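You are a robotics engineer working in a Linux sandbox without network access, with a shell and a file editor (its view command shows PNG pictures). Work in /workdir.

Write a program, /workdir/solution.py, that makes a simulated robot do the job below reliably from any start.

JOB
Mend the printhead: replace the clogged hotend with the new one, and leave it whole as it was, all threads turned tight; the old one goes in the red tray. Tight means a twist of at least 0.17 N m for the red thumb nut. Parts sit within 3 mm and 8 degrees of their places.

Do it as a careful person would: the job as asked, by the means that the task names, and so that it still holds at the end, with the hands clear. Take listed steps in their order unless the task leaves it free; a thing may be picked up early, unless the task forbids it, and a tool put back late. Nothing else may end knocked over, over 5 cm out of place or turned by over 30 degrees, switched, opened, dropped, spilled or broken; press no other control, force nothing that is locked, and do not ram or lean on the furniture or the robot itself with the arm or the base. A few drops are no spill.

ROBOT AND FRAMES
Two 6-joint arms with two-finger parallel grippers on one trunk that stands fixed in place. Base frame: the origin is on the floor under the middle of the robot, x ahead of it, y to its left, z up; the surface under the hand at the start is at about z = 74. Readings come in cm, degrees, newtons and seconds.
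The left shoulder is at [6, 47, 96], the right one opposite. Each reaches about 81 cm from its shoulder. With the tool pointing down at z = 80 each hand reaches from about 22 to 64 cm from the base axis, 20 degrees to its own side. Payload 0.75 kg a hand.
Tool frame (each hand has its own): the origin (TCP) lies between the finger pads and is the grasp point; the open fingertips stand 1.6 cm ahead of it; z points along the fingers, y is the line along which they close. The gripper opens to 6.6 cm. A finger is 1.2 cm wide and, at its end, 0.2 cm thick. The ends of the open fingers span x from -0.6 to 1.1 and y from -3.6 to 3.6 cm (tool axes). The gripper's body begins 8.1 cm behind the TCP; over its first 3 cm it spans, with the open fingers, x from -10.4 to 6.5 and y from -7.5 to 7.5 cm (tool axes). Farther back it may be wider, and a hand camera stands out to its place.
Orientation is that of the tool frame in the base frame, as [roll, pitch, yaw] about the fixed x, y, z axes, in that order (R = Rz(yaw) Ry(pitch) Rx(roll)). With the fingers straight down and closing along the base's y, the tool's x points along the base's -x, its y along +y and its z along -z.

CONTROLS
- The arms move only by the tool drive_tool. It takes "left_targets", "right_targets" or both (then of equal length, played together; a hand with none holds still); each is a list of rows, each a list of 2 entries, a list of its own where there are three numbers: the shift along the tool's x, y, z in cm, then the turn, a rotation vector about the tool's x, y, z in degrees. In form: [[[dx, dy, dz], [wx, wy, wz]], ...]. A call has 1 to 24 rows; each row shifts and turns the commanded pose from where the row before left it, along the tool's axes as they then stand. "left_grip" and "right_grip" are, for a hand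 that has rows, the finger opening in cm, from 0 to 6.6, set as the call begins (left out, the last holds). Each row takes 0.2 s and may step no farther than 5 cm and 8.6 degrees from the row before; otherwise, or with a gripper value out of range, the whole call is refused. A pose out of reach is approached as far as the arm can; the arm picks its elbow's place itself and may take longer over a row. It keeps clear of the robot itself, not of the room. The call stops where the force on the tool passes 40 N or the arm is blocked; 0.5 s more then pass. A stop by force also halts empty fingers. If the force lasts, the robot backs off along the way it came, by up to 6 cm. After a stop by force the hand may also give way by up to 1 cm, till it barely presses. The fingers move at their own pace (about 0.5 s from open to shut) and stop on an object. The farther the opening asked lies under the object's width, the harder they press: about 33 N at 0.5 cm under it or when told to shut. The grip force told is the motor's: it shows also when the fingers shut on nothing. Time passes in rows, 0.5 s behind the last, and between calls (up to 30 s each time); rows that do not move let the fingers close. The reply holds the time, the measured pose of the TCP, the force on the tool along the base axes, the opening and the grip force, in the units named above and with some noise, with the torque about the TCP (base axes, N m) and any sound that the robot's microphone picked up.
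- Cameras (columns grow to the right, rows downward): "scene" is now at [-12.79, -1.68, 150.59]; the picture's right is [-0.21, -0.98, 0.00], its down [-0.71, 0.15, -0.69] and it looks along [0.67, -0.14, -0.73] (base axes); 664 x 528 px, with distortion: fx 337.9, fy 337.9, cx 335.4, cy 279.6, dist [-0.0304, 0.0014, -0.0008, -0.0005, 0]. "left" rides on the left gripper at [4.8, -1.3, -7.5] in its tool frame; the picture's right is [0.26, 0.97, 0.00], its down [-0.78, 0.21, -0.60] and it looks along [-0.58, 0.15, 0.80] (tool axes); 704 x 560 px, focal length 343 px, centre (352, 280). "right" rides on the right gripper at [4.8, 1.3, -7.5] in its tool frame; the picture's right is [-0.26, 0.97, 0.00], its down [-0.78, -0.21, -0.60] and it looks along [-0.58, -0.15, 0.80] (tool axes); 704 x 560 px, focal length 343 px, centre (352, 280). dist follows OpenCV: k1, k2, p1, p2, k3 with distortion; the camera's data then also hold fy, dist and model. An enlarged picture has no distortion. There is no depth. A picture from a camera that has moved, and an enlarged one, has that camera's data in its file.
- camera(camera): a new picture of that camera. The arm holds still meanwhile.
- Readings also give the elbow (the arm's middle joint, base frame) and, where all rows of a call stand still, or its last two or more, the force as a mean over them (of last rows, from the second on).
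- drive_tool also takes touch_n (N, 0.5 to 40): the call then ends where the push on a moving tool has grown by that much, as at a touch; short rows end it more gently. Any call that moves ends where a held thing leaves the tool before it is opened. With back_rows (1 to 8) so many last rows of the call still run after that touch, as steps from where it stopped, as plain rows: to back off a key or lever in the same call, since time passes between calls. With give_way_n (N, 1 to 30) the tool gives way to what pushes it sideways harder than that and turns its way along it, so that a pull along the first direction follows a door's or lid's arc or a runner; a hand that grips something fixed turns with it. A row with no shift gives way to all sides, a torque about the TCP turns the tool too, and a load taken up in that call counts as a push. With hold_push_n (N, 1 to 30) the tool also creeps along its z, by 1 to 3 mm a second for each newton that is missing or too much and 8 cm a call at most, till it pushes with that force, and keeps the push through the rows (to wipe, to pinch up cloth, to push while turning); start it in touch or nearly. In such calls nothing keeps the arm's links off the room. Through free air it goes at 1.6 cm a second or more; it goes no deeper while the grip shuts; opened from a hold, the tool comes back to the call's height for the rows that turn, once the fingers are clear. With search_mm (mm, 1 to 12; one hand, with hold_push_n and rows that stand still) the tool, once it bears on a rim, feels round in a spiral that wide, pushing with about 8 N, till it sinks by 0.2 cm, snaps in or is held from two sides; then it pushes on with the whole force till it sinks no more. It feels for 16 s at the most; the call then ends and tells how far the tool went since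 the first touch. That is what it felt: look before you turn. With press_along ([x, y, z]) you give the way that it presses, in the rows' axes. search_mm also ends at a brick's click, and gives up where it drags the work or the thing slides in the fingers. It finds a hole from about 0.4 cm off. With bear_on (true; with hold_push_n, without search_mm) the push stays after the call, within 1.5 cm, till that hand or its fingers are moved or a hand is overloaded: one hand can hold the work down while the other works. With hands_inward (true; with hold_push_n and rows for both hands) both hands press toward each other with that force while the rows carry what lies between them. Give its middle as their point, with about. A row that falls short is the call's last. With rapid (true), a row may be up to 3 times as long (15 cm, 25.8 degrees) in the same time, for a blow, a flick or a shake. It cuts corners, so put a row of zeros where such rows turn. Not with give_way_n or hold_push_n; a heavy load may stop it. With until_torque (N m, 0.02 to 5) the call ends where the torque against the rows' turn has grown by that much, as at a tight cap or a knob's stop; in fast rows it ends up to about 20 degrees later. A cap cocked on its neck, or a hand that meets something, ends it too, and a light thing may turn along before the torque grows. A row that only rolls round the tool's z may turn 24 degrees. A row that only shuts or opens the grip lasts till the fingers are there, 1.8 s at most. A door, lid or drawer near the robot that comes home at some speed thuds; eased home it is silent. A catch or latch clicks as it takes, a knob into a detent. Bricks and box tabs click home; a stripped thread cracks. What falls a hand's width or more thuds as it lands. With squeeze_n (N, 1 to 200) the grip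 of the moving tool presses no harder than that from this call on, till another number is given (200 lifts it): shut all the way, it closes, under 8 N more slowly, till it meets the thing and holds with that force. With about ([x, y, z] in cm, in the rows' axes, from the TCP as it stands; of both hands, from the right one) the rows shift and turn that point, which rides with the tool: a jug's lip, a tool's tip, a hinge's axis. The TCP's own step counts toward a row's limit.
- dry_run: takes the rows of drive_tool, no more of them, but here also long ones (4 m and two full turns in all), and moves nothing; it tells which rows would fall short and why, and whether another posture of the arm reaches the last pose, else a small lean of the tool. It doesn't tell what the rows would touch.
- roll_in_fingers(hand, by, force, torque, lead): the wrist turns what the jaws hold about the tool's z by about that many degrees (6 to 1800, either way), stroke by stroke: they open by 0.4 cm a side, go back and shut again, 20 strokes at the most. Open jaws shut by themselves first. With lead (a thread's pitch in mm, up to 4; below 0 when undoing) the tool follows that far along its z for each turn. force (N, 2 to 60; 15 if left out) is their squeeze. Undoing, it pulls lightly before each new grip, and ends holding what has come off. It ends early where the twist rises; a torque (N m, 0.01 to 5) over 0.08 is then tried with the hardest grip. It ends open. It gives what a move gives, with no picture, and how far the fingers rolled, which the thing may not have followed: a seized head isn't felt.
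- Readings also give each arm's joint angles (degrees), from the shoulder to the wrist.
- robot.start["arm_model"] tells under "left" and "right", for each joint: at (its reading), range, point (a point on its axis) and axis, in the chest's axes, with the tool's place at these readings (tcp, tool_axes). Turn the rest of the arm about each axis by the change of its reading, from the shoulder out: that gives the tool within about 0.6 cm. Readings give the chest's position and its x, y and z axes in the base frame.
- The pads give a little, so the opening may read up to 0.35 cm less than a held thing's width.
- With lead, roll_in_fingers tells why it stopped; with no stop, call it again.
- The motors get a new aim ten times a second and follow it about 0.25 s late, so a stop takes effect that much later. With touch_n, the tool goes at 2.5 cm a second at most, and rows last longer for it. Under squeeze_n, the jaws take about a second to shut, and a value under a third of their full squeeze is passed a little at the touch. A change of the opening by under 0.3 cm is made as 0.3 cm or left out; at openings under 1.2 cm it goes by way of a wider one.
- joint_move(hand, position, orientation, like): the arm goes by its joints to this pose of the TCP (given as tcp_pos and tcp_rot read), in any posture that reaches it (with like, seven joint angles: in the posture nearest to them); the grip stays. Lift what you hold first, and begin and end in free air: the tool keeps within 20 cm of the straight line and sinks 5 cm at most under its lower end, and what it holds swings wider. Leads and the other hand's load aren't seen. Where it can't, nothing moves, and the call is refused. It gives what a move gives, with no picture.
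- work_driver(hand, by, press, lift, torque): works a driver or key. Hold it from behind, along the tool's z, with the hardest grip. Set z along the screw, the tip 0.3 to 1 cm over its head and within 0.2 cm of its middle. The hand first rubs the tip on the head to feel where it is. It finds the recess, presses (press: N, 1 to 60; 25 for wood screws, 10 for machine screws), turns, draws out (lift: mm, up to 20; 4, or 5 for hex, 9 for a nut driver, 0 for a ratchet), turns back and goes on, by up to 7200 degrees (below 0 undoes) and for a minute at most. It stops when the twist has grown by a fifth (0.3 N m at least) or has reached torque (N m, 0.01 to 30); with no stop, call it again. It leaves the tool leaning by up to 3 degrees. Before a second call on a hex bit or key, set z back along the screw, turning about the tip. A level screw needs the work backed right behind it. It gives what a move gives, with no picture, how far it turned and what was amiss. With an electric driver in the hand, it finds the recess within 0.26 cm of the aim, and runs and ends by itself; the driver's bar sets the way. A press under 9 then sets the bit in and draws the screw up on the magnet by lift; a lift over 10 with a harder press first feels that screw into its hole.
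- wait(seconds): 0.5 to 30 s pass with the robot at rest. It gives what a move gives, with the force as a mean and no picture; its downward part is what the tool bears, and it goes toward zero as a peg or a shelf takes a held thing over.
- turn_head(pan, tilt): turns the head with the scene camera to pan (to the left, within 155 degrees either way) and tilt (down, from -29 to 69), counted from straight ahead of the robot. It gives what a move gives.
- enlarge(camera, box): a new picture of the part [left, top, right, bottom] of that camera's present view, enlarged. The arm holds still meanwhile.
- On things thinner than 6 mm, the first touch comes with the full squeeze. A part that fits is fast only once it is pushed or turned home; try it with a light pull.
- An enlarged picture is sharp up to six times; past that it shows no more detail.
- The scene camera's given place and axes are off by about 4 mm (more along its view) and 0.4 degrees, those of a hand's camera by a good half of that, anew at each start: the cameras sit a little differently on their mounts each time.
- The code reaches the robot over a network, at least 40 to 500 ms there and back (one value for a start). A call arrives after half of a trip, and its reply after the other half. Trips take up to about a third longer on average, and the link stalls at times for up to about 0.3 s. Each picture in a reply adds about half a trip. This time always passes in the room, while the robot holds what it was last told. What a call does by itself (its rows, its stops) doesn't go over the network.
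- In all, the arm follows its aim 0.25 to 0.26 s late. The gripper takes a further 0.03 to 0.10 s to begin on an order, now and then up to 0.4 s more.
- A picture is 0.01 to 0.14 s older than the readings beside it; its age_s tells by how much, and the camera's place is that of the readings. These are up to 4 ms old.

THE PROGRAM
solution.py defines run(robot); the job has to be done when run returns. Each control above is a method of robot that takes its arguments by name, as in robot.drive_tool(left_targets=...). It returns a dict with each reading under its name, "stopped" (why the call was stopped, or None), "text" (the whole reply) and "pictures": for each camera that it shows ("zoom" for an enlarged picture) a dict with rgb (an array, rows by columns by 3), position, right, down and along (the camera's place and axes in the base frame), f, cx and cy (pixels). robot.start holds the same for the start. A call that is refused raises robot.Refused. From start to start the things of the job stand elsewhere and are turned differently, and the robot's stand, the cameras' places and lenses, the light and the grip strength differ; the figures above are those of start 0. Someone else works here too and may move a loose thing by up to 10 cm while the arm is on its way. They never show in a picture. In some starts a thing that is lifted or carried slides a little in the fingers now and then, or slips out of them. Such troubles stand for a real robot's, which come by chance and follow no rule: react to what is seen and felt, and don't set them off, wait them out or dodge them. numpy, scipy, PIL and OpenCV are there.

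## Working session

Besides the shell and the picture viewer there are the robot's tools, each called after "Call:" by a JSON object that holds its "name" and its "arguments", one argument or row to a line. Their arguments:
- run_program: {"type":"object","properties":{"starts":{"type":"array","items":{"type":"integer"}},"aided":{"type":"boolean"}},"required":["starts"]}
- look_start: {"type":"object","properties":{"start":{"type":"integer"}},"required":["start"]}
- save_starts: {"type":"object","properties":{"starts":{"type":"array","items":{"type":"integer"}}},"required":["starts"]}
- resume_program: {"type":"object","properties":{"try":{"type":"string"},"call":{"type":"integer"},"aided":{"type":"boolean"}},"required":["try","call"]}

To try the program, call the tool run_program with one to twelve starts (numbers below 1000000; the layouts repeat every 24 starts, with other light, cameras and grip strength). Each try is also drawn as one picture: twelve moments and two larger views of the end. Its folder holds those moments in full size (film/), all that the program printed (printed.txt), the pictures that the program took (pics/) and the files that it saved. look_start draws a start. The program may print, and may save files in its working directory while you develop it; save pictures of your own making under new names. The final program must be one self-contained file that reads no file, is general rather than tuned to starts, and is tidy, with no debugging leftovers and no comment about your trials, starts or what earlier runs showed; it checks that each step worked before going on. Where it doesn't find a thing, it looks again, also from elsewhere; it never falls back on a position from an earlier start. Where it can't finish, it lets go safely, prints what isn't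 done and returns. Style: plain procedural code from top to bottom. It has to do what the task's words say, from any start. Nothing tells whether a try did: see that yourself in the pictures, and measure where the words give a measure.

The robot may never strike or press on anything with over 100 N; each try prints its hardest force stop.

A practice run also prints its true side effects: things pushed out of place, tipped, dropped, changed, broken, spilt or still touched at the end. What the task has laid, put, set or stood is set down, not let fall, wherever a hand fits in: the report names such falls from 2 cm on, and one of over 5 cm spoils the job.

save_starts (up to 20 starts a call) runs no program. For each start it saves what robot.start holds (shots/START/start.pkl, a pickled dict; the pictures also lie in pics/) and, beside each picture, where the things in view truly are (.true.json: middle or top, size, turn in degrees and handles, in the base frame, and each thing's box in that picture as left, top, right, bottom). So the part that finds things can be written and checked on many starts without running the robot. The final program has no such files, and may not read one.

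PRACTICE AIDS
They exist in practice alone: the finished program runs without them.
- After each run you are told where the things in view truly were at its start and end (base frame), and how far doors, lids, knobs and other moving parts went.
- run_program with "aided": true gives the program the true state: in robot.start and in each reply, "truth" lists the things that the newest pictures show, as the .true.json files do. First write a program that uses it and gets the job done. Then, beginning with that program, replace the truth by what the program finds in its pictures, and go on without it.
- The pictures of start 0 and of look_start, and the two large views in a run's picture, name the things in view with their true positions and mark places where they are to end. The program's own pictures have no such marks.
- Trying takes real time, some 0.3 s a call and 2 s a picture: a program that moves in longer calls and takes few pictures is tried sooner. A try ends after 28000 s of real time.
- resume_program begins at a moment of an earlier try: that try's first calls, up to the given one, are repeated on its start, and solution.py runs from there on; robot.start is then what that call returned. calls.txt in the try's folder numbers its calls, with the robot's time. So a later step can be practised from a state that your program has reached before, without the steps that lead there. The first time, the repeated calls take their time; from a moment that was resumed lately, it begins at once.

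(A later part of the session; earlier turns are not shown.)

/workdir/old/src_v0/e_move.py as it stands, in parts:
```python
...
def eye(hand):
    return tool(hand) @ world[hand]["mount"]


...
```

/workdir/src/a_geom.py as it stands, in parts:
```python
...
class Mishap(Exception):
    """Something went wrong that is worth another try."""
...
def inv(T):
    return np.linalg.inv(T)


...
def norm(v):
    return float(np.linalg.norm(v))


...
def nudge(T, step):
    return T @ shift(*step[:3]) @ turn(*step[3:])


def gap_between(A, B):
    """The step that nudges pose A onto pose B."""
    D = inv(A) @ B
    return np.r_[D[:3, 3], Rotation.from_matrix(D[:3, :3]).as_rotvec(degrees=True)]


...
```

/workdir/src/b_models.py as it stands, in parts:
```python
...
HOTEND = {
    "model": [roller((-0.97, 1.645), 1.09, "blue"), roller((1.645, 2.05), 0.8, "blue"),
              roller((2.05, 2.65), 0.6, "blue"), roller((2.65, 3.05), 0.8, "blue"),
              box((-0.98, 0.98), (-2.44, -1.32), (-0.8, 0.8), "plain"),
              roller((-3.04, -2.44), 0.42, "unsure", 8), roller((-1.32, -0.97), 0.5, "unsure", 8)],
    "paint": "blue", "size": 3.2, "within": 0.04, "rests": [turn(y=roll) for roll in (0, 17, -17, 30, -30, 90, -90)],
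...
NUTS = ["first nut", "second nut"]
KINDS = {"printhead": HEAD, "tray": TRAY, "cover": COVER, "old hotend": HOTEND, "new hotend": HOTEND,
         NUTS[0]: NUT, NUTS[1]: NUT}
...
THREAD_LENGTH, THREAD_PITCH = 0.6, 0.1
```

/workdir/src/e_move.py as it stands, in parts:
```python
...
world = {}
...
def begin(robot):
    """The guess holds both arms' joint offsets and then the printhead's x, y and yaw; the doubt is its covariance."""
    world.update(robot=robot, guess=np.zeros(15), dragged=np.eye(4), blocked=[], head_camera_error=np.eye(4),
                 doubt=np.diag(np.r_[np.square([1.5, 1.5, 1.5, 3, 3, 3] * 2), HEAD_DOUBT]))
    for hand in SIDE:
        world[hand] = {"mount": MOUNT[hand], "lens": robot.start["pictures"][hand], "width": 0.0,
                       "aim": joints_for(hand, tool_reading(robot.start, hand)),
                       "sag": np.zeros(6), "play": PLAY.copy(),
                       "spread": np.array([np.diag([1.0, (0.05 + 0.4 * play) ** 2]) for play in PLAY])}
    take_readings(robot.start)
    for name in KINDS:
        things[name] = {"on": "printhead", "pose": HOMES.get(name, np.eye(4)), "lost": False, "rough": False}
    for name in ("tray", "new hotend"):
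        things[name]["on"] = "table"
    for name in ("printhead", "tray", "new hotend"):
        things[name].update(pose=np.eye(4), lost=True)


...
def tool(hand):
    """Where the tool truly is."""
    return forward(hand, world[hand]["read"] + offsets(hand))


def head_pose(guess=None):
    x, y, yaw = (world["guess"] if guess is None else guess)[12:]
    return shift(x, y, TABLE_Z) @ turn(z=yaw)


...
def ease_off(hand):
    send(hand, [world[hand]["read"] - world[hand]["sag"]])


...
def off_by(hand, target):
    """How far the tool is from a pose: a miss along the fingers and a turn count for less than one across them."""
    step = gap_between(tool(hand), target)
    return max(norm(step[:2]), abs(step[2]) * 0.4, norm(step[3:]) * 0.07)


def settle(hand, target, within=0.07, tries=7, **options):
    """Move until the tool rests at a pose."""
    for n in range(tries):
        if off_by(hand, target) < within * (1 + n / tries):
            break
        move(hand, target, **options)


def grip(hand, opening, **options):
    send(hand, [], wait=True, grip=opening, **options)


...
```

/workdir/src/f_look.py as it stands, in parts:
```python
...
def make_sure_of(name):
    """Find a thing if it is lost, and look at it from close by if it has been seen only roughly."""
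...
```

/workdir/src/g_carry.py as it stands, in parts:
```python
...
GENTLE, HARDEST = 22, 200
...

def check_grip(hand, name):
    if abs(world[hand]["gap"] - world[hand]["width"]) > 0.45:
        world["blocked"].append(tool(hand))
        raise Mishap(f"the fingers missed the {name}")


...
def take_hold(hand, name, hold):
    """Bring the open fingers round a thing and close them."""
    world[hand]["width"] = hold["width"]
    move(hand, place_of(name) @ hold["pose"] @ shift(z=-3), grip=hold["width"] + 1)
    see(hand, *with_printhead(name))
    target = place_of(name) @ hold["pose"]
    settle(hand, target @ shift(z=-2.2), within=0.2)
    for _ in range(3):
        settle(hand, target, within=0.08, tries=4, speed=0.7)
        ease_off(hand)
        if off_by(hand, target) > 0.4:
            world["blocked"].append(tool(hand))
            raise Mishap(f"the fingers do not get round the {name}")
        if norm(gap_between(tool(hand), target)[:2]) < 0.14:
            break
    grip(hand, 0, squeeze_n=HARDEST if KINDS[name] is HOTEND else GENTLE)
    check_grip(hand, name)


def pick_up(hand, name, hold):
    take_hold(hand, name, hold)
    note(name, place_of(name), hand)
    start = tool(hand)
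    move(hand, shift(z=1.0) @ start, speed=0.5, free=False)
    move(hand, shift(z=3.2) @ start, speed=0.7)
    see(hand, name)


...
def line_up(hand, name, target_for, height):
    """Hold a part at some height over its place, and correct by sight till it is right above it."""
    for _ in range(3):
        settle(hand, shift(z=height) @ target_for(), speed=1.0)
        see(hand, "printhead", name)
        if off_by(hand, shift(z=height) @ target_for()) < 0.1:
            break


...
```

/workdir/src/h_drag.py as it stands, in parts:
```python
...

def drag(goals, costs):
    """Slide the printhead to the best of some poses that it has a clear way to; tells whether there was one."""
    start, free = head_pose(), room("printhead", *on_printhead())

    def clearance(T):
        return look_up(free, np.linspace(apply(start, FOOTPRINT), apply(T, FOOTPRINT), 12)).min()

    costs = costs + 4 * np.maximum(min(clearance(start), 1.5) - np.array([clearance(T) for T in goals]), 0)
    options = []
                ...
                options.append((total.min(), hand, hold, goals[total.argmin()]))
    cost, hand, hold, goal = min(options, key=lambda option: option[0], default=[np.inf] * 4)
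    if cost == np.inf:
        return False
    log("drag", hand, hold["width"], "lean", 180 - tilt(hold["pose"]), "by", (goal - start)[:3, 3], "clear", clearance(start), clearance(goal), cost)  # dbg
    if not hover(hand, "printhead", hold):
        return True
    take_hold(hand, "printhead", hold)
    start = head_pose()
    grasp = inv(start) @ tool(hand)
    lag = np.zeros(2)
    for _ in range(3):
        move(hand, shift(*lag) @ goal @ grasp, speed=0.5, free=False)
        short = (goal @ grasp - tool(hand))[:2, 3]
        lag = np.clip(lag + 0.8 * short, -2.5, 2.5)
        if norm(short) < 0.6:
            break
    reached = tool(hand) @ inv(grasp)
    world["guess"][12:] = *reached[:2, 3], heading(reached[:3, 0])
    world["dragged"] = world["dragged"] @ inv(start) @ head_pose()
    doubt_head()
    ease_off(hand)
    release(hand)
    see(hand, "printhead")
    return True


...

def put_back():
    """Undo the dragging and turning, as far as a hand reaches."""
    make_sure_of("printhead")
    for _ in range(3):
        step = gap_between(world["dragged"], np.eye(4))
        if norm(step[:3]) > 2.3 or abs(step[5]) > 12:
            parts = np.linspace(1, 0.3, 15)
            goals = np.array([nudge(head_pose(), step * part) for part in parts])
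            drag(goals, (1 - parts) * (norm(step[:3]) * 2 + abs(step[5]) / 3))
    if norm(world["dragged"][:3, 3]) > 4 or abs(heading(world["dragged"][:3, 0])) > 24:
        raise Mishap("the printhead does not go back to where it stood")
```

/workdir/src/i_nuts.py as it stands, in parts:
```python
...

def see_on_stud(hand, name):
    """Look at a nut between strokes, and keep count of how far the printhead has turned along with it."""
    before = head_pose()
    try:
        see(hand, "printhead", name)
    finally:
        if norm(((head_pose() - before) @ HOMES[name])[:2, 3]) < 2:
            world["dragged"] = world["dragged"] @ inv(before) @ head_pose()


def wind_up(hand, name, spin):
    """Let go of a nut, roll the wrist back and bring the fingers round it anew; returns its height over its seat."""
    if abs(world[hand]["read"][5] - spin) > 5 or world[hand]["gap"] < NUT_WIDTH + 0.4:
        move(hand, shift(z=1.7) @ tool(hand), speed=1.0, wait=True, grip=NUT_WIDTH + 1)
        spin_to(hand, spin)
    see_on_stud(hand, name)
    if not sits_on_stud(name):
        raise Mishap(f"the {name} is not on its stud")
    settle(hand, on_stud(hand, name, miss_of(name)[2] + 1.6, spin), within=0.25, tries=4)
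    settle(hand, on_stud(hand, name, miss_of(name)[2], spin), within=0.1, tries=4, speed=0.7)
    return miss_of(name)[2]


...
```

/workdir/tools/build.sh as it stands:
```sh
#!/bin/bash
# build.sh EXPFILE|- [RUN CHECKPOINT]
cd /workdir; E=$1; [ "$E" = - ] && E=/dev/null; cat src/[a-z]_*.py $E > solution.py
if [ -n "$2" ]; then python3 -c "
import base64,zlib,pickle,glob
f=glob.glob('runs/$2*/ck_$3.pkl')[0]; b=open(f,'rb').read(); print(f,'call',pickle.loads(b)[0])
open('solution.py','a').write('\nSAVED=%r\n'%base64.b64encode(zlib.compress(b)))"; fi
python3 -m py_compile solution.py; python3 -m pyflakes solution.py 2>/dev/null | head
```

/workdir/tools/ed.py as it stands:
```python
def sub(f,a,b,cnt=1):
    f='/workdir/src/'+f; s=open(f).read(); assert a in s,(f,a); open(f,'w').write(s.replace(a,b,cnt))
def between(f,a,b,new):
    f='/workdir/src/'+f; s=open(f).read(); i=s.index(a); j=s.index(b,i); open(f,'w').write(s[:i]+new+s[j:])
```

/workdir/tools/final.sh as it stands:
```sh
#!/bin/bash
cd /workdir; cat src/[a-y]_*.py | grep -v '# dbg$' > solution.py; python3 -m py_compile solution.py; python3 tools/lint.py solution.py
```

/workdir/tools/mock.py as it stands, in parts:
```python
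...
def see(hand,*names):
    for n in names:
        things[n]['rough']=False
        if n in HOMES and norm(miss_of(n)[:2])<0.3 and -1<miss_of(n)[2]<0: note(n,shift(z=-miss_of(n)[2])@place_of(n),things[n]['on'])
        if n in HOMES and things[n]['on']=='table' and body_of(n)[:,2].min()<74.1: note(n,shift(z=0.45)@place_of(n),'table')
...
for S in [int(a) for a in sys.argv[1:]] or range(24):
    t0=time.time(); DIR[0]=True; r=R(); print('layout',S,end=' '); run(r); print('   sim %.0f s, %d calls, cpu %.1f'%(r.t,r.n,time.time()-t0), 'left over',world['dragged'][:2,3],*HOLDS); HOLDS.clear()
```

```bash
cd /workdir && cat > /tmp/e4.py <<'E'
exec(open('/workdir/tools/ed.py').read())
between('g_carry.py','''    for _ in range(3):
        settle(hand, target, within=0.08''','def pick_up','''    for tries_left in (2, 1, 0):
        settle(hand, target, within=0.08, tries=4, speed=0.7)
        if off_by(hand, target) < 0.35:
            ease_off(hand)
            grip(hand, 0, squeeze_n=HARDEST if KINDS[name] is HOTEND else GENTLE)
        check_grip(hand, name)
        if name not in NUTS or not tries_left or off_by(hand, target) < 0.19:
            return
        grip(hand, hold["width"] + 1)


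''')
sub('g_carry.py','"""Bring the open fingers round a thing and close them."""','"""Bring the open fingers round a thing and close them; a nut that is off their middle is gripped anew."""')
between('i_nuts.py','def see_on_stud','def wind_up','')
sub('i_nuts.py','see_on_stud(hand, name)','see(hand, "printhead", name)',5)
sub('e_move.py','''    world.update(robot=robot, guess=np.zeros(15), dragged=np.eye(4), blocked=[],''','''    world.update(robot=robot, guess=np.zeros(15), stood=None, blocked=[],''')
sub('h_drag.py','''def drag(goals''','''def first_place():
    """Where the printhead stood when it was first taken hold of."""
    if world["stood"] is None:
        world["stood"] = head_pose()
    return world["stood"]


def drag(goals''')
sub('h_drag.py','''    start = head_pose()
    grasp = inv(start) @ tool(hand)
    lag = np.zeros(2)
''','''    first_place()
    grasp, lag = inv(head_pose()) @ tool(hand), np.zeros(2)
''')
sub('h_drag.py','''    world["dragged"] = world["dragged"] @ inv(start) @ head_pose()
''','')
s=open('/workdir/src/h_drag.py').read(); s=s[:s.index('def put_back')]+'''def put_back():
    """Slide and turn the printhead back to where it stood, as far as a hand reaches."""
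    make_sure_of("printhead")
    parts = np.linspace(1, 0.3, 15)
    for most_shift, most_turn in ((2.8, 12), (2.8, 12), (3.5, 18), (4.3, 24)):
        step = gap_between(head_pose(), first_place())
        if norm(step[:3]) < most_shift and abs(step[5]) < most_turn:
            return
        goals = np.array([nudge(head_pose(), step * part) for part in parts])
        drag(goals, (1 - parts) * (norm(step[:3]) * 2 + abs(step[5]) / 3))
    raise Mishap("the printhead does not go back to where it stood")
'''
open('/workdir/src/h_drag.py','w').write(s)
sub('i_nuts.py','''        check_grip(hand, name)
        if height > THREAD_LENGTH''','''        check_grip(hand, name)
        first_place()
        if height > THREAD_LENGTH''')
E
python3 /tmp/e4.py; grep -n "dragged" src/*.py; sed -i "s/world\['dragged'\]\[:2,3\]/(head_pose()-world['stood'])[:2,3]/" tools/mock.py; sed -n 1,75p src/h_drag.py
```

```text
src/h_drag.py:11:    """Holds by which the printhead can be dragged: the cover's body, its fan or, with the cover off, a stud's post."""


# ---------------------------------------------------------------- dragging the printhead

UPRIGHT_REACH = 57.3
FOOTPRINT = np.concatenate([corners_of(np.linspace(-6.5, 6.5, 14), (-5.8, 5.8), [0]),
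                            corners_of((-6.5, 6.5), np.linspace(-5.8, 5.8, 12), [0])])


def handles():
    """Holds by which the printhead can be dragged: the cover's body, its fan or, with the cover off, a stud's post."""
    if seated("cover"):
        return [dict(hold, pose=HOMES["cover"] @ hold["pose"]) for hold in COVER["holds"] if hold["width"] > 2]
    return [hold for x, y in STUDS for hold in holds((x, y, 3.8), 1.55, range(0, 360, 30), most_lean=32)]


def first_place():
    """Where the printhead stood when it was first taken hold of."""
    if world["stood"] is None:
        world["stood"] = head_pose()
    return world["stood"]


def drag(goals, costs):
    """Slide the printhead to the best of some poses that it has a clear way to; tells whether there was one."""
    start, free = head_pose(), room("printhead", *on_printhead())

    def clearance(T):
        return look_up(free, np.linspace(apply(start, FOOTPRINT), apply(T, FOOTPRINT), 12)).min()

    costs = costs + 4 * np.maximum(min(clearance(start), 1.5) - np.array([clearance(T) for T in goals]), 0)
    options = []
    for hand in SIDE:
        for hold in handles():
            first = strain(hand, (start @ hold["pose"])[None], 35, slack=1)[0]
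            if first < np.inf and not hits(start @ hold["pose"], hold["width"]):
                total = costs + 0.2 * (first + strain(hand, goals @ hold["pose"], 35, slack=1))
                options.append((total.min(), hand, hold, goals[total.argmin()]))
    cost, hand, hold, goal = min(options, key=lambda option: option[0], default=[np.inf] * 4)
    if cost == np.inf:
        return False
    log("drag", hand, hold["width"], "lean", 180 - tilt(hold["pose"]), "by", (goal - start)[:3, 3], "clear", clearance(start), clearance(goal), cost)  # dbg
    if not hover(hand, "printhead", hold):
        return True
    take_hold(hand, "printhead", hold)
    first_place()
    grasp, lag = inv(head_pose()) @ tool(hand), np.zeros(2)
    for _ in range(3):
        move(hand, shift(*lag) @ goal @ grasp, speed=0.5, free=False)
        short = (goal @ grasp - tool(hand))[:2, 3]
        lag = np.clip(lag + 0.8 * short, -2.5, 2.5)
        if norm(short) < 0.6:
            break
    reached = tool(hand) @ inv(grasp)
    world["guess"][12:] = *reached[:2, 3], heading(reached[:3, 0])
    doubt_head()
    ease_off(hand)
    release(hand)
    see(hand, "printhead")
    return True


def beyond_reach(T):
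    """How far the studs of a printhead at pose T lie beyond where a hand can work from straight above."""
    studs = apply(T, [(x, y, 0) for x, y in STUDS])
    return max(norm((stud - SHOULDER[nearest_hand(stud)])[:2]) for stud in studs) - UPRIGHT_REACH


def bring_in_reach():
    make_sure_of("printhead")
    for _ in range(4):
        if beyond_reach(head_pose()) < 0:
            return
        steps = [step for step in corners_of(np.arange(-12, 3), np.arange(-12, 13), [0])
                 if beyond_reach(shift(*step) @ head_pose()) < -1]
```

```bash
cd /workdir && cat > /tmp/e5.py <<'E'
exec(open('/workdir/tools/ed.py').read())
between('h_drag.py','def first_place','def drag','''def mark_first_place():
    """Remember where the printhead stood when it was first taken hold of."""
    if world["stood"] is None:
        world["stood"] = head_pose()


''')
sub('h_drag.py','    first_place()\n','    mark_first_place()\n')
sub('i_nuts.py',' first_place()\n',' mark_first_place()\n')
sub('h_drag.py','''    make_sure_of("printhead")
    parts =''','''    make_sure_of("printhead")
    mark_first_place()
    parts =''')
sub('h_drag.py','head_pose(), first_place())','head_pose(), world["stood"])')
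E
python3 /tmp/e5.py; timeout 300 python3 -u tools/mock.py 0 9 21 | cut -c1-200; tools/final.sh; tools/build.sh -
```

```text
layout 0     drag left 3.00 lean 8.00 by [-8.  2.  0.] clear 3.20 1.85 4.33
    drag left 3.00 lean 8.00 by [ 8. -2.  0.] clear 1.85 1.85 0.21
The printhead is mended.
   sim 409 s, 223 calls, cpu 2.0 left over [-0. -0.] cov:l0/0 old:l32/32 new:l0/0 cov:l0/0 fir:l0/0 sec:l0/0
layout 9     drag left 3.00 lean 0.00 by [-2.  1.  0.] clear 1.95 1.90 1.22
The printhead is mended.
   sim 424 s, 234 calls, cpu 7.3 left over [-2.  1.] cov:l0/0 old:l9/9 old:r0/0 new:l0/0 cov:l0/0 fir:l0/0 sec:l0/0
layout 21     drag left 3.47 lean 8.00 by [-9.  0.  0.] clear 1.75 1.75 4.72
    drag left 3.47 lean 8.00 by [ 9. -0.  0.] clear 4.64 1.75 0.22
The printhead is mended.
   sim 448 s, 249 calls, cpu 8.4 left over [-0. -0.] cov:l0/0 old:l0/0 old:r0/0 new:l0/0 cov:l0/0 fir:l0/0 sec:l0/0
unused top []
1820 lines
```

Call:
{"name": "run_program", "arguments": {
  "starts": [96,104,105,106,107,108,109,110],
  "aided": true
}}

```text
start 96: the program ran to its end; ended at 735 s after 501 calls; force stops 0; side effects: none; picture: runs/042_start96/film.png
truly, at the start (base frame, cm): printhead middle [53.2, 10.0, 77.1], turned -52.0 degrees; new hotend middle [48.5, 25.2, 75.7], turned -143.0 degrees; fan cover middle [53.1, 9.9, 78.1], turned -52.0 degrees; red thumb nut middle [52.4, 13.3, 80.6], turned -52.0 degrees; red thumb nut middle [56.2, 8.5, 80.6], turned -52.0 degrees; clogged hotend middle [52.4, 9.4, 77.4], turned -52.0 degrees; red tray top [40.4, -12.3, 74.4], turned -59.0 degrees; red tray middle [40.4, -12.3, 75.2], turned -59.0 degrees; spares board middle [44.0, 37.8, 75.1], turned -78.0 degrees; printhead leaflet middle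 [75.0, 1.7, 87.3], turned -85.0 degrees
truly, at the end (base frame, cm): printhead middle [52.7, 9.0, 77.1], turned -53.0 degrees; new hotend middle [51.9, 8.4, 77.4], turned -52.0 degrees; fan cover middle [52.6, 8.9, 78.1], turned -53.0 degrees; red thumb nut middle [51.9, 12.4, 80.6], turned 151.0 degrees; red thumb nut middle [55.6, 7.4, 80.6], turned 147.0 degrees; clogged hotend middle [39.4, -10.4, 75.5], turned 168.0 degrees; red tray top [40.4, -12.3, 74.4], turned -59.0 degrees; spares board middle [44.0, 37.8, 75.1], turned -78.0 degrees; orange t-shirt middle [61.1, -47.2, 77.6], its own corners (two of the hem, then the upper outer ends) [[61.5, -55.1, 74.5], [60.7, -47.9, 74.5], [70.9, -42.3, 74.5], [53.4, -52.7, 74.5]], the middle of its top edge [63.3, -38.8, 74.9], 21% lying open; red tray middle [40.4, -12.3, 75.2], turned -59.0 degrees; laundry bin middle [62.0, -47.5, 78.2], turned 0.0 degrees
The printhead is mended.

start 104: the program ran to its end; ended at 771 s after 485 calls; force stops 0; side effects: none; picture: runs/042_start104/film.png
truly, at the start (base frame, cm): printhead middle [35.0, -2.0, 77.1], turned -66.0 degrees; new hotend middle [37.5, 22.5, 75.7], turned -29.0 degrees; fan cover middle [34.9, -2.1, 78.1], turned -66.0 degrees; red thumb nut middle [35.0, 1.4, 80.6], turned -66.0 degrees; red thumb nut middle [37.5, -4.3, 80.6], turned -66.0 degrees; clogged hotend middle [34.1, -2.4, 77.4], turned -66.0 degrees; red tray top [45.2, -22.9, 74.4], turned -105.0 degrees; red tray middle [45.2, -22.9, 75.2], turned -105.0 degrees; spares board middle [34.9, 26.9, 75.1], turned -95.0 degrees
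truly, at the end (base frame, cm): printhead middle [35.0, -2.2, 77.1], turned -69.0 degrees; new hotend middle [34.2, -2.6, 77.4], turned -66.0 degrees; fan cover middle [34.9, -2.3, 78.1], turned -69.0 degrees; red thumb nut middle [35.2, 1.2, 80.6], turned 105.0 degrees; red thumb nut middle [37.5, -4.6, 80.6], turned 141.0 degrees; clogged hotend middle [45.4, -22.8, 75.5], turned -89.0 degrees; red tray top [45.5, -22.4, 74.4], turned -105.0 degrees; spares board middle [35.0, 26.8, 75.1], turned -95.0 degrees; red tray middle [45.5, -22.4, 75.2], turned -105.0 degrees; orange t-shirt middle [61.1, -57.2, 77.6], its own corners (two of the hem, then the upper outer ends) [[61.5, -65.1, 74.5], [60.7, -57.9, 74.5], [70.9, -52.3, 74.5], [53.4, -62.7, 74.5]], the middle of its top edge [63.3, -48.8, 74.9], 21% lying open
The printhead is mended.

start 105: the program ran to its end; ended at 866 s after 541 calls; force stops 0; side effects: none; picture: runs/042_start105/film.png
truly, at the start (base frame, cm): printhead middle [46.4, 8.7, 77.1], turned -121.0 degrees; new hotend middle [53.1, 25.7, 75.7], turned -132.0 degrees; fan cover middle [46.3, 8.7, 78.1], turned -121.0 degrees; red thumb nut middle [49.2, 10.6, 80.6], turned -121.0 degrees; red thumb nut middle [46.0, 5.3, 80.6], turned -121.0 degrees; clogged hotend middle [45.6, 9.1, 77.4], turned -121.0 degrees; red tray top [52.3, -9.0, 74.4], turned -91.0 degrees; spares board middle [45.2, 38.6, 75.1], turned -79.0 degrees; red tray middle [52.3, -9.0, 75.2], turned -91.0 degrees
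truly, at the end (base frame, cm): printhead middle [44.1, 9.6, 77.1], turned -122.0 degrees; new hotend middle [43.4, 10.2, 77.4], turned -124.0 degrees; fan cover middle [44.1, 9.7, 78.1], turned -122.0 degrees; red thumb nut middle [47.0, 11.5, 80.6], turned 32.0 degrees; red thumb nut middle [43.7, 6.3, 80.6], turned 71.0 degrees; clogged hotend middle [52.7, -8.8, 75.5], turned -151.0 degrees; red tray top [52.3, -9.0, 74.4], turned -91.0 degrees; spares board middle [45.2, 38.6, 75.1], turned -79.0 degrees
The printhead is mended.

start 106: the program ran to its end; ended at 931 s after 571 calls; force stops 0; side effects: none; picture: runs/042_start106/film.png
truly, at the start (base frame, cm): printhead middle [46.1, 6.1, 77.1], turned -91.0 degrees; new hotend middle [48.6, 31.3, 75.7], turned 71.0 degrees; fan cover middle [45.9, 6.1, 78.1], turned -91.0 degrees; red thumb nut middle [47.6, 9.2, 80.6], turned -91.0 degrees; red thumb nut middle [47.4, 3.0, 80.6], turned -91.0 degrees; clogged hotend middle [45.1, 6.1, 77.4], turned -91.0 degrees; red tray top [52.4, -14.6, 74.4], turned -77.0 degrees; spares board middle [51.1, 36.8, 75.1], turned -73.0 degrees; red tray middle [52.4, -14.6, 75.2], turned -77.0 degrees
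truly, at the end (base frame, cm): printhead middle [46.0, 5.3, 77.1], turned -93.0 degrees; new hotend middle [45.1, 5.3, 77.4], turned -92.0 degrees; fan cover middle [45.9, 5.2, 78.1], turned -93.0 degrees; red thumb nut middle [47.6, 8.3, 80.6], turned 75.0 degrees; red thumb nut middle [47.3, 2.1, 80.6], turned 164.0 degrees; clogged hotend middle [52.7, -14.4, 75.5], turned -107.0 degrees; red tray top [52.4, -14.6, 74.4], turned -77.0 degrees; spares board middle [51.1, 36.8, 75.1], turned -73.0 degrees
Trying again: the cover is not seen in the fingers.
Trying again: the cover slipped out of the fingers.
Trying again: the cover is not where it was.
Trying again: the second nut has shifted in the fingers.
The printhead is mended.

start 107: the program ran to its end; ended at 724 s after 457 calls; force stops 0; side effects: none; picture: runs/042_start107/film.png
truly, at the start (base frame, cm): printhead middle [40.2, 8.8, 77.1], turned -79.0 degrees; new hotend middle [45.9, 23.8, 75.7], turned -120.0 degrees; fan cover middle [40.1, 8.8, 78.1], turned -79.0 degrees; red thumb nut middle [41.0, 12.2, 80.6], turned -79.0 degrees; red thumb nut middle [42.2, 6.1, 80.6], turned -79.0 degrees; clogged hotend middle [39.3, 8.6, 77.4], turned -79.0 degrees; red tray top [42.8, -11.9, 74.4], turned -115.0 degrees; spares board middle [48.5, 35.9, 75.1], turned -103.0 degrees; red tray middle [42.8, -11.9, 75.2], turned -115.0 degrees; printhead leaflet middle [75.4, 16.6, 87.3], turned -92.0 degrees
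truly, at the end (base frame, cm): printhead middle [40.1, 9.7, 77.1], turned -76.0 degrees; new hotend middle [39.2, 9.4, 77.4], turned -75.0 degrees; fan cover middle [40.1, 9.6, 78.1], turned -76.0 degrees; red thumb nut middle [40.7, 13.0, 80.6], turned 117.0 degrees; red thumb nut middle [42.2, 7.0, 80.6], turned 117.0 degrees; clogged hotend middle [43.1, -11.5, 75.5], turned -115.0 degrees; red tray top [42.8, -11.9, 74.4], turned -115.0 degrees; spares board middle [48.5, 35.9, 75.1], turned -103.0 degrees; orange t-shirt middle [61.1, -47.2, 77.6], its own corners (two of the hem, then the upper outer ends) [[61.5, -55.1, 74.5], [60.7, -47.9, 74.5], [70.9, -42.3, 74.5], [53.4, -52.7, 74.5]], the middle of its top edge [63.3, -38.8, 74.9], 21% lying open; red tray middle [42.8, -11.9, 75.2], turned -115.0 degrees; laundry bin middle [62.0, -47.5, 78.2], turned 0.0 degrees
Trying again: the cover is not where it was.
The printhead is mended.

start 108: the program ran to its end; ended at 825 s after 548 calls; force stops 0; side effects: none; picture: runs/042_start108/film.png
truly, at the start (base frame, cm): printhead middle [45.2, 11.1, 77.1], turned -131.0 degrees; new hotend middle [53.3, 34.0, 75.7], turned -148.0 degrees; fan cover middle [45.1, 11.2, 78.1], turned -131.0 degrees; red thumb nut middle [48.3, 12.6, 80.6], turned -131.0 degrees; red thumb nut middle [44.2, 7.9, 80.6], turned -131.0 degrees; clogged hotend middle [44.5, 11.8, 77.4], turned -131.0 degrees; red tray top [55.9, -7.8, 74.4], turned -108.0 degrees; spares board middle [45.4, 38.6, 75.1], turned -84.0 degrees; red tray middle [55.9, -7.8, 75.2], turned -108.0 degrees
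truly, at the end (base frame, cm): printhead middle [44.7, 11.8, 77.1], turned -130.0 degrees; new hotend middle [44.0, 12.5, 77.4], turned 50.0 degrees; fan cover middle [44.7, 11.9, 78.1], turned -130.0 degrees; red thumb nut middle [47.8, 13.3, 80.6], turned 65.0 degrees; red thumb nut middle [43.8, 8.6, 80.6], turned 31.0 degrees; clogged hotend middle [55.3, -9.6, 75.5], turned -104.0 degrees; red tray top [55.9, -7.8, 74.4], turned -108.0 degrees; spares board middle [45.4, 38.7, 75.1], turned -84.0 degrees
Trying again: the new hotend slipped out of the fingers.
The printhead is mended.

start 109: the program ran to its end; ended at 672 s after 466 calls; force stops 0; side effects: none; picture: runs/042_start109/film.png
truly, at the start (base frame, cm): printhead middle [30.8, 0.3, 77.1], turned -73.0 degrees; new hotend middle [44.3, 20.8, 75.7], turned 142.0 degrees; fan cover middle [30.7, 0.3, 78.1], turned -73.0 degrees; red thumb nut middle [31.2, 3.7, 80.6], turned -73.0 degrees; red thumb nut middle [33.0, -2.2, 80.6], turned -73.0 degrees; clogged hotend middle [29.9, 0.0, 77.4], turned -73.0 degrees; red tray top [47.2, -16.9, 74.4], turned -84.0 degrees; red tray middle [47.2, -16.9, 75.2], turned -84.0 degrees; spares board middle [47.5, 32.8, 75.1], turned -96.0 degrees; printhead leaflet middle [71.3, -9.6, 87.3], turned -84.0 degrees
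truly, at the end (base frame, cm): printhead middle [30.4, 0.2, 77.1], turned -75.0 degrees; new hotend middle [29.5, -0.1, 77.4], turned -75.0 degrees; fan cover middle [30.3, 0.1, 78.1], turned -75.0 degrees; red thumb nut middle [30.9, 3.5, 80.6], turned 133.0 degrees; red thumb nut middle [32.5, -2.5, 80.6], turned 103.0 degrees; clogged hotend middle [47.2, -16.4, 75.5], turned -99.0 degrees; red tray top [47.2, -16.9, 74.4], turned -84.0 degrees; spares board middle [47.6, 32.8, 75.1], turned -96.0 degrees; red tray middle [47.2, -16.9, 75.2], turned -84.0 degrees; orange t-shirt middle [61.1, -57.2, 77.6], its own corners (two of the hem, then the upper outer ends) [[61.5, -65.1, 74.5], [60.7, -57.9, 74.5], [70.9, -52.3, 74.5], [53.4, -62.7, 74.5]], the middle of its top edge [63.3, -48.8, 74.9], 21% lying open
The printhead is mended.

start 110: the program ran to its end; ended at 837 s after 480 calls; force stops 0; side effects: none; picture: runs/042_start110/film.png
truly, at the start (base frame, cm): printhead middle [39.6, -1.2, 77.1], turned -131.0 degrees; new hotend middle [50.8, 27.2, 75.7], turned -136.0 degrees; fan cover middle [39.5, -1.1, 78.1], turned -131.0 degrees; red thumb nut middle [42.7, 0.2, 80.6], turned -131.0 degrees; red thumb nut middle [38.7, -4.5, 80.6], turned -131.0 degrees; clogged hotend middle [38.9, -0.6, 77.4], turned -131.0 degrees; red tray top [49.5, -19.5, 74.4], turned -103.0 degrees; red tray middle [49.5, -19.5, 75.2], turned -103.0 degrees; spares board middle [47.2, 27.7, 75.1], turned -111.0 degrees
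truly, at the end (base frame, cm): printhead middle [39.4, -2.0, 77.1], turned -132.0 degrees; new hotend middle [38.7, -1.3, 77.4], turned -133.0 degrees; fan cover middle [39.3, -1.9, 78.1], turned -132.0 degrees; red thumb nut middle [42.5, -0.6, 80.6], turned 67.0 degrees; red thumb nut middle [38.3, -5.2, 80.6], turned 33.0 degrees; clogged hotend middle [50.0, -19.3, 75.5], turned -163.0 degrees; red tray top [49.5, -19.5, 74.4], turned -103.0 degrees; spares board middle [47.2, 27.7, 75.1], turned -111.0 degrees; red tray middle [49.5, -19.5, 75.2], turned -103.0 degrees
The printhead is mended.
```

```bash
cd /workdir && ls runs | tail -20 && ls runs/042_start108 | head -30
```

```text
039_start76
039_start86
039_start93
040_start76
041_start100
041_start101
041_start102
041_start103
041_start96
041_start97
041_start98
041_start99
042_start104
042_start105
042_start106
042_start107
042_start108
042_start109
042_start110
042_start96
calls.txt
ck_off_first_nut.pkl
ck_off_second_nut.pkl
ck_over_cover.pkl
ck_over_first_nut.pkl
ck_over_new_hotend.pkl
ck_over_second_nut.pkl
ck_step1.pkl
ck_step10.pkl
ck_step11.pkl
ck_step12.pkl
ck_step13.pkl
ck_step2.pkl
ck_step3.pkl
ck_step4.pkl
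ck_step5.pkl
ck_step6.pkl
ck_step7.pkl
ck_step8.pkl
ck_step9.pkl
film
film.png
log.txt
moves.pkl
p001.pkl
p002.pkl
p003.pkl
p004.pkl
p005.pkl
p006.pkl
```

```bash
cd /workdir && wc -l src/*.py && cat tools/lg.sh tools/final.sh tools/build.sh && cat runs/042_start108/printed.txt | head -60
```

```text
   79 src/a_geom.py
  143 src/b_models.py
  170 src/c_vision.py
   30 src/d_arm.py
  260 src/e_move.py
  428 src/f_look.py
  377 src/g_carry.py
   93 src/h_drag.py
  174 src/i_nuts.py
   93 src/j_job.py
   62 src/z_debug.py
 1909 total
#!/bin/bash
# lg.sh RUN FROM TO
awk -v a=$2 -v b=$3 '$1>=a && $1<=b' /workdir/runs/$1/log.txt | grep -E "^ *[0-9]+ +[0-9.]+ " | grep -v -E "^ +[0-9]+ +[0-9.]+ +(off|guess)" | sed -e 's/  */ /g' | cut -c1-${4:-170}
#!/bin/bash
cd /workdir; cat src/[a-y]_*.py | grep -v '# dbg$' > solution.py; python3 -m py_compile solution.py; python3 tools/lint.py solution.py
#!/bin/bash
# build.sh EXPFILE|- [RUN CHECKPOINT]
cd /workdir; E=$1; [ "$E" = - ] && E=/dev/null; cat src/[a-z]_*.py $E > solution.py
if [ -n "$2" ]; then python3 -c "
import base64,zlib,pickle,glob
f=glob.glob('runs/$2*/ck_$3.pkl')[0]; b=open(f,'rb').read(); print(f,'call',pickle.loads(b)[0])
open('solution.py','a').write('\nSAVED=%r\n'%base64.b64encode(zlib.compress(b)))"; fi
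python3 -m py_compile solution.py; python3 -m pyflakes solution.py 2>/dev/null | head
Trying again: the new hotend slipped out of the fingers.
The printhead is mended.
```

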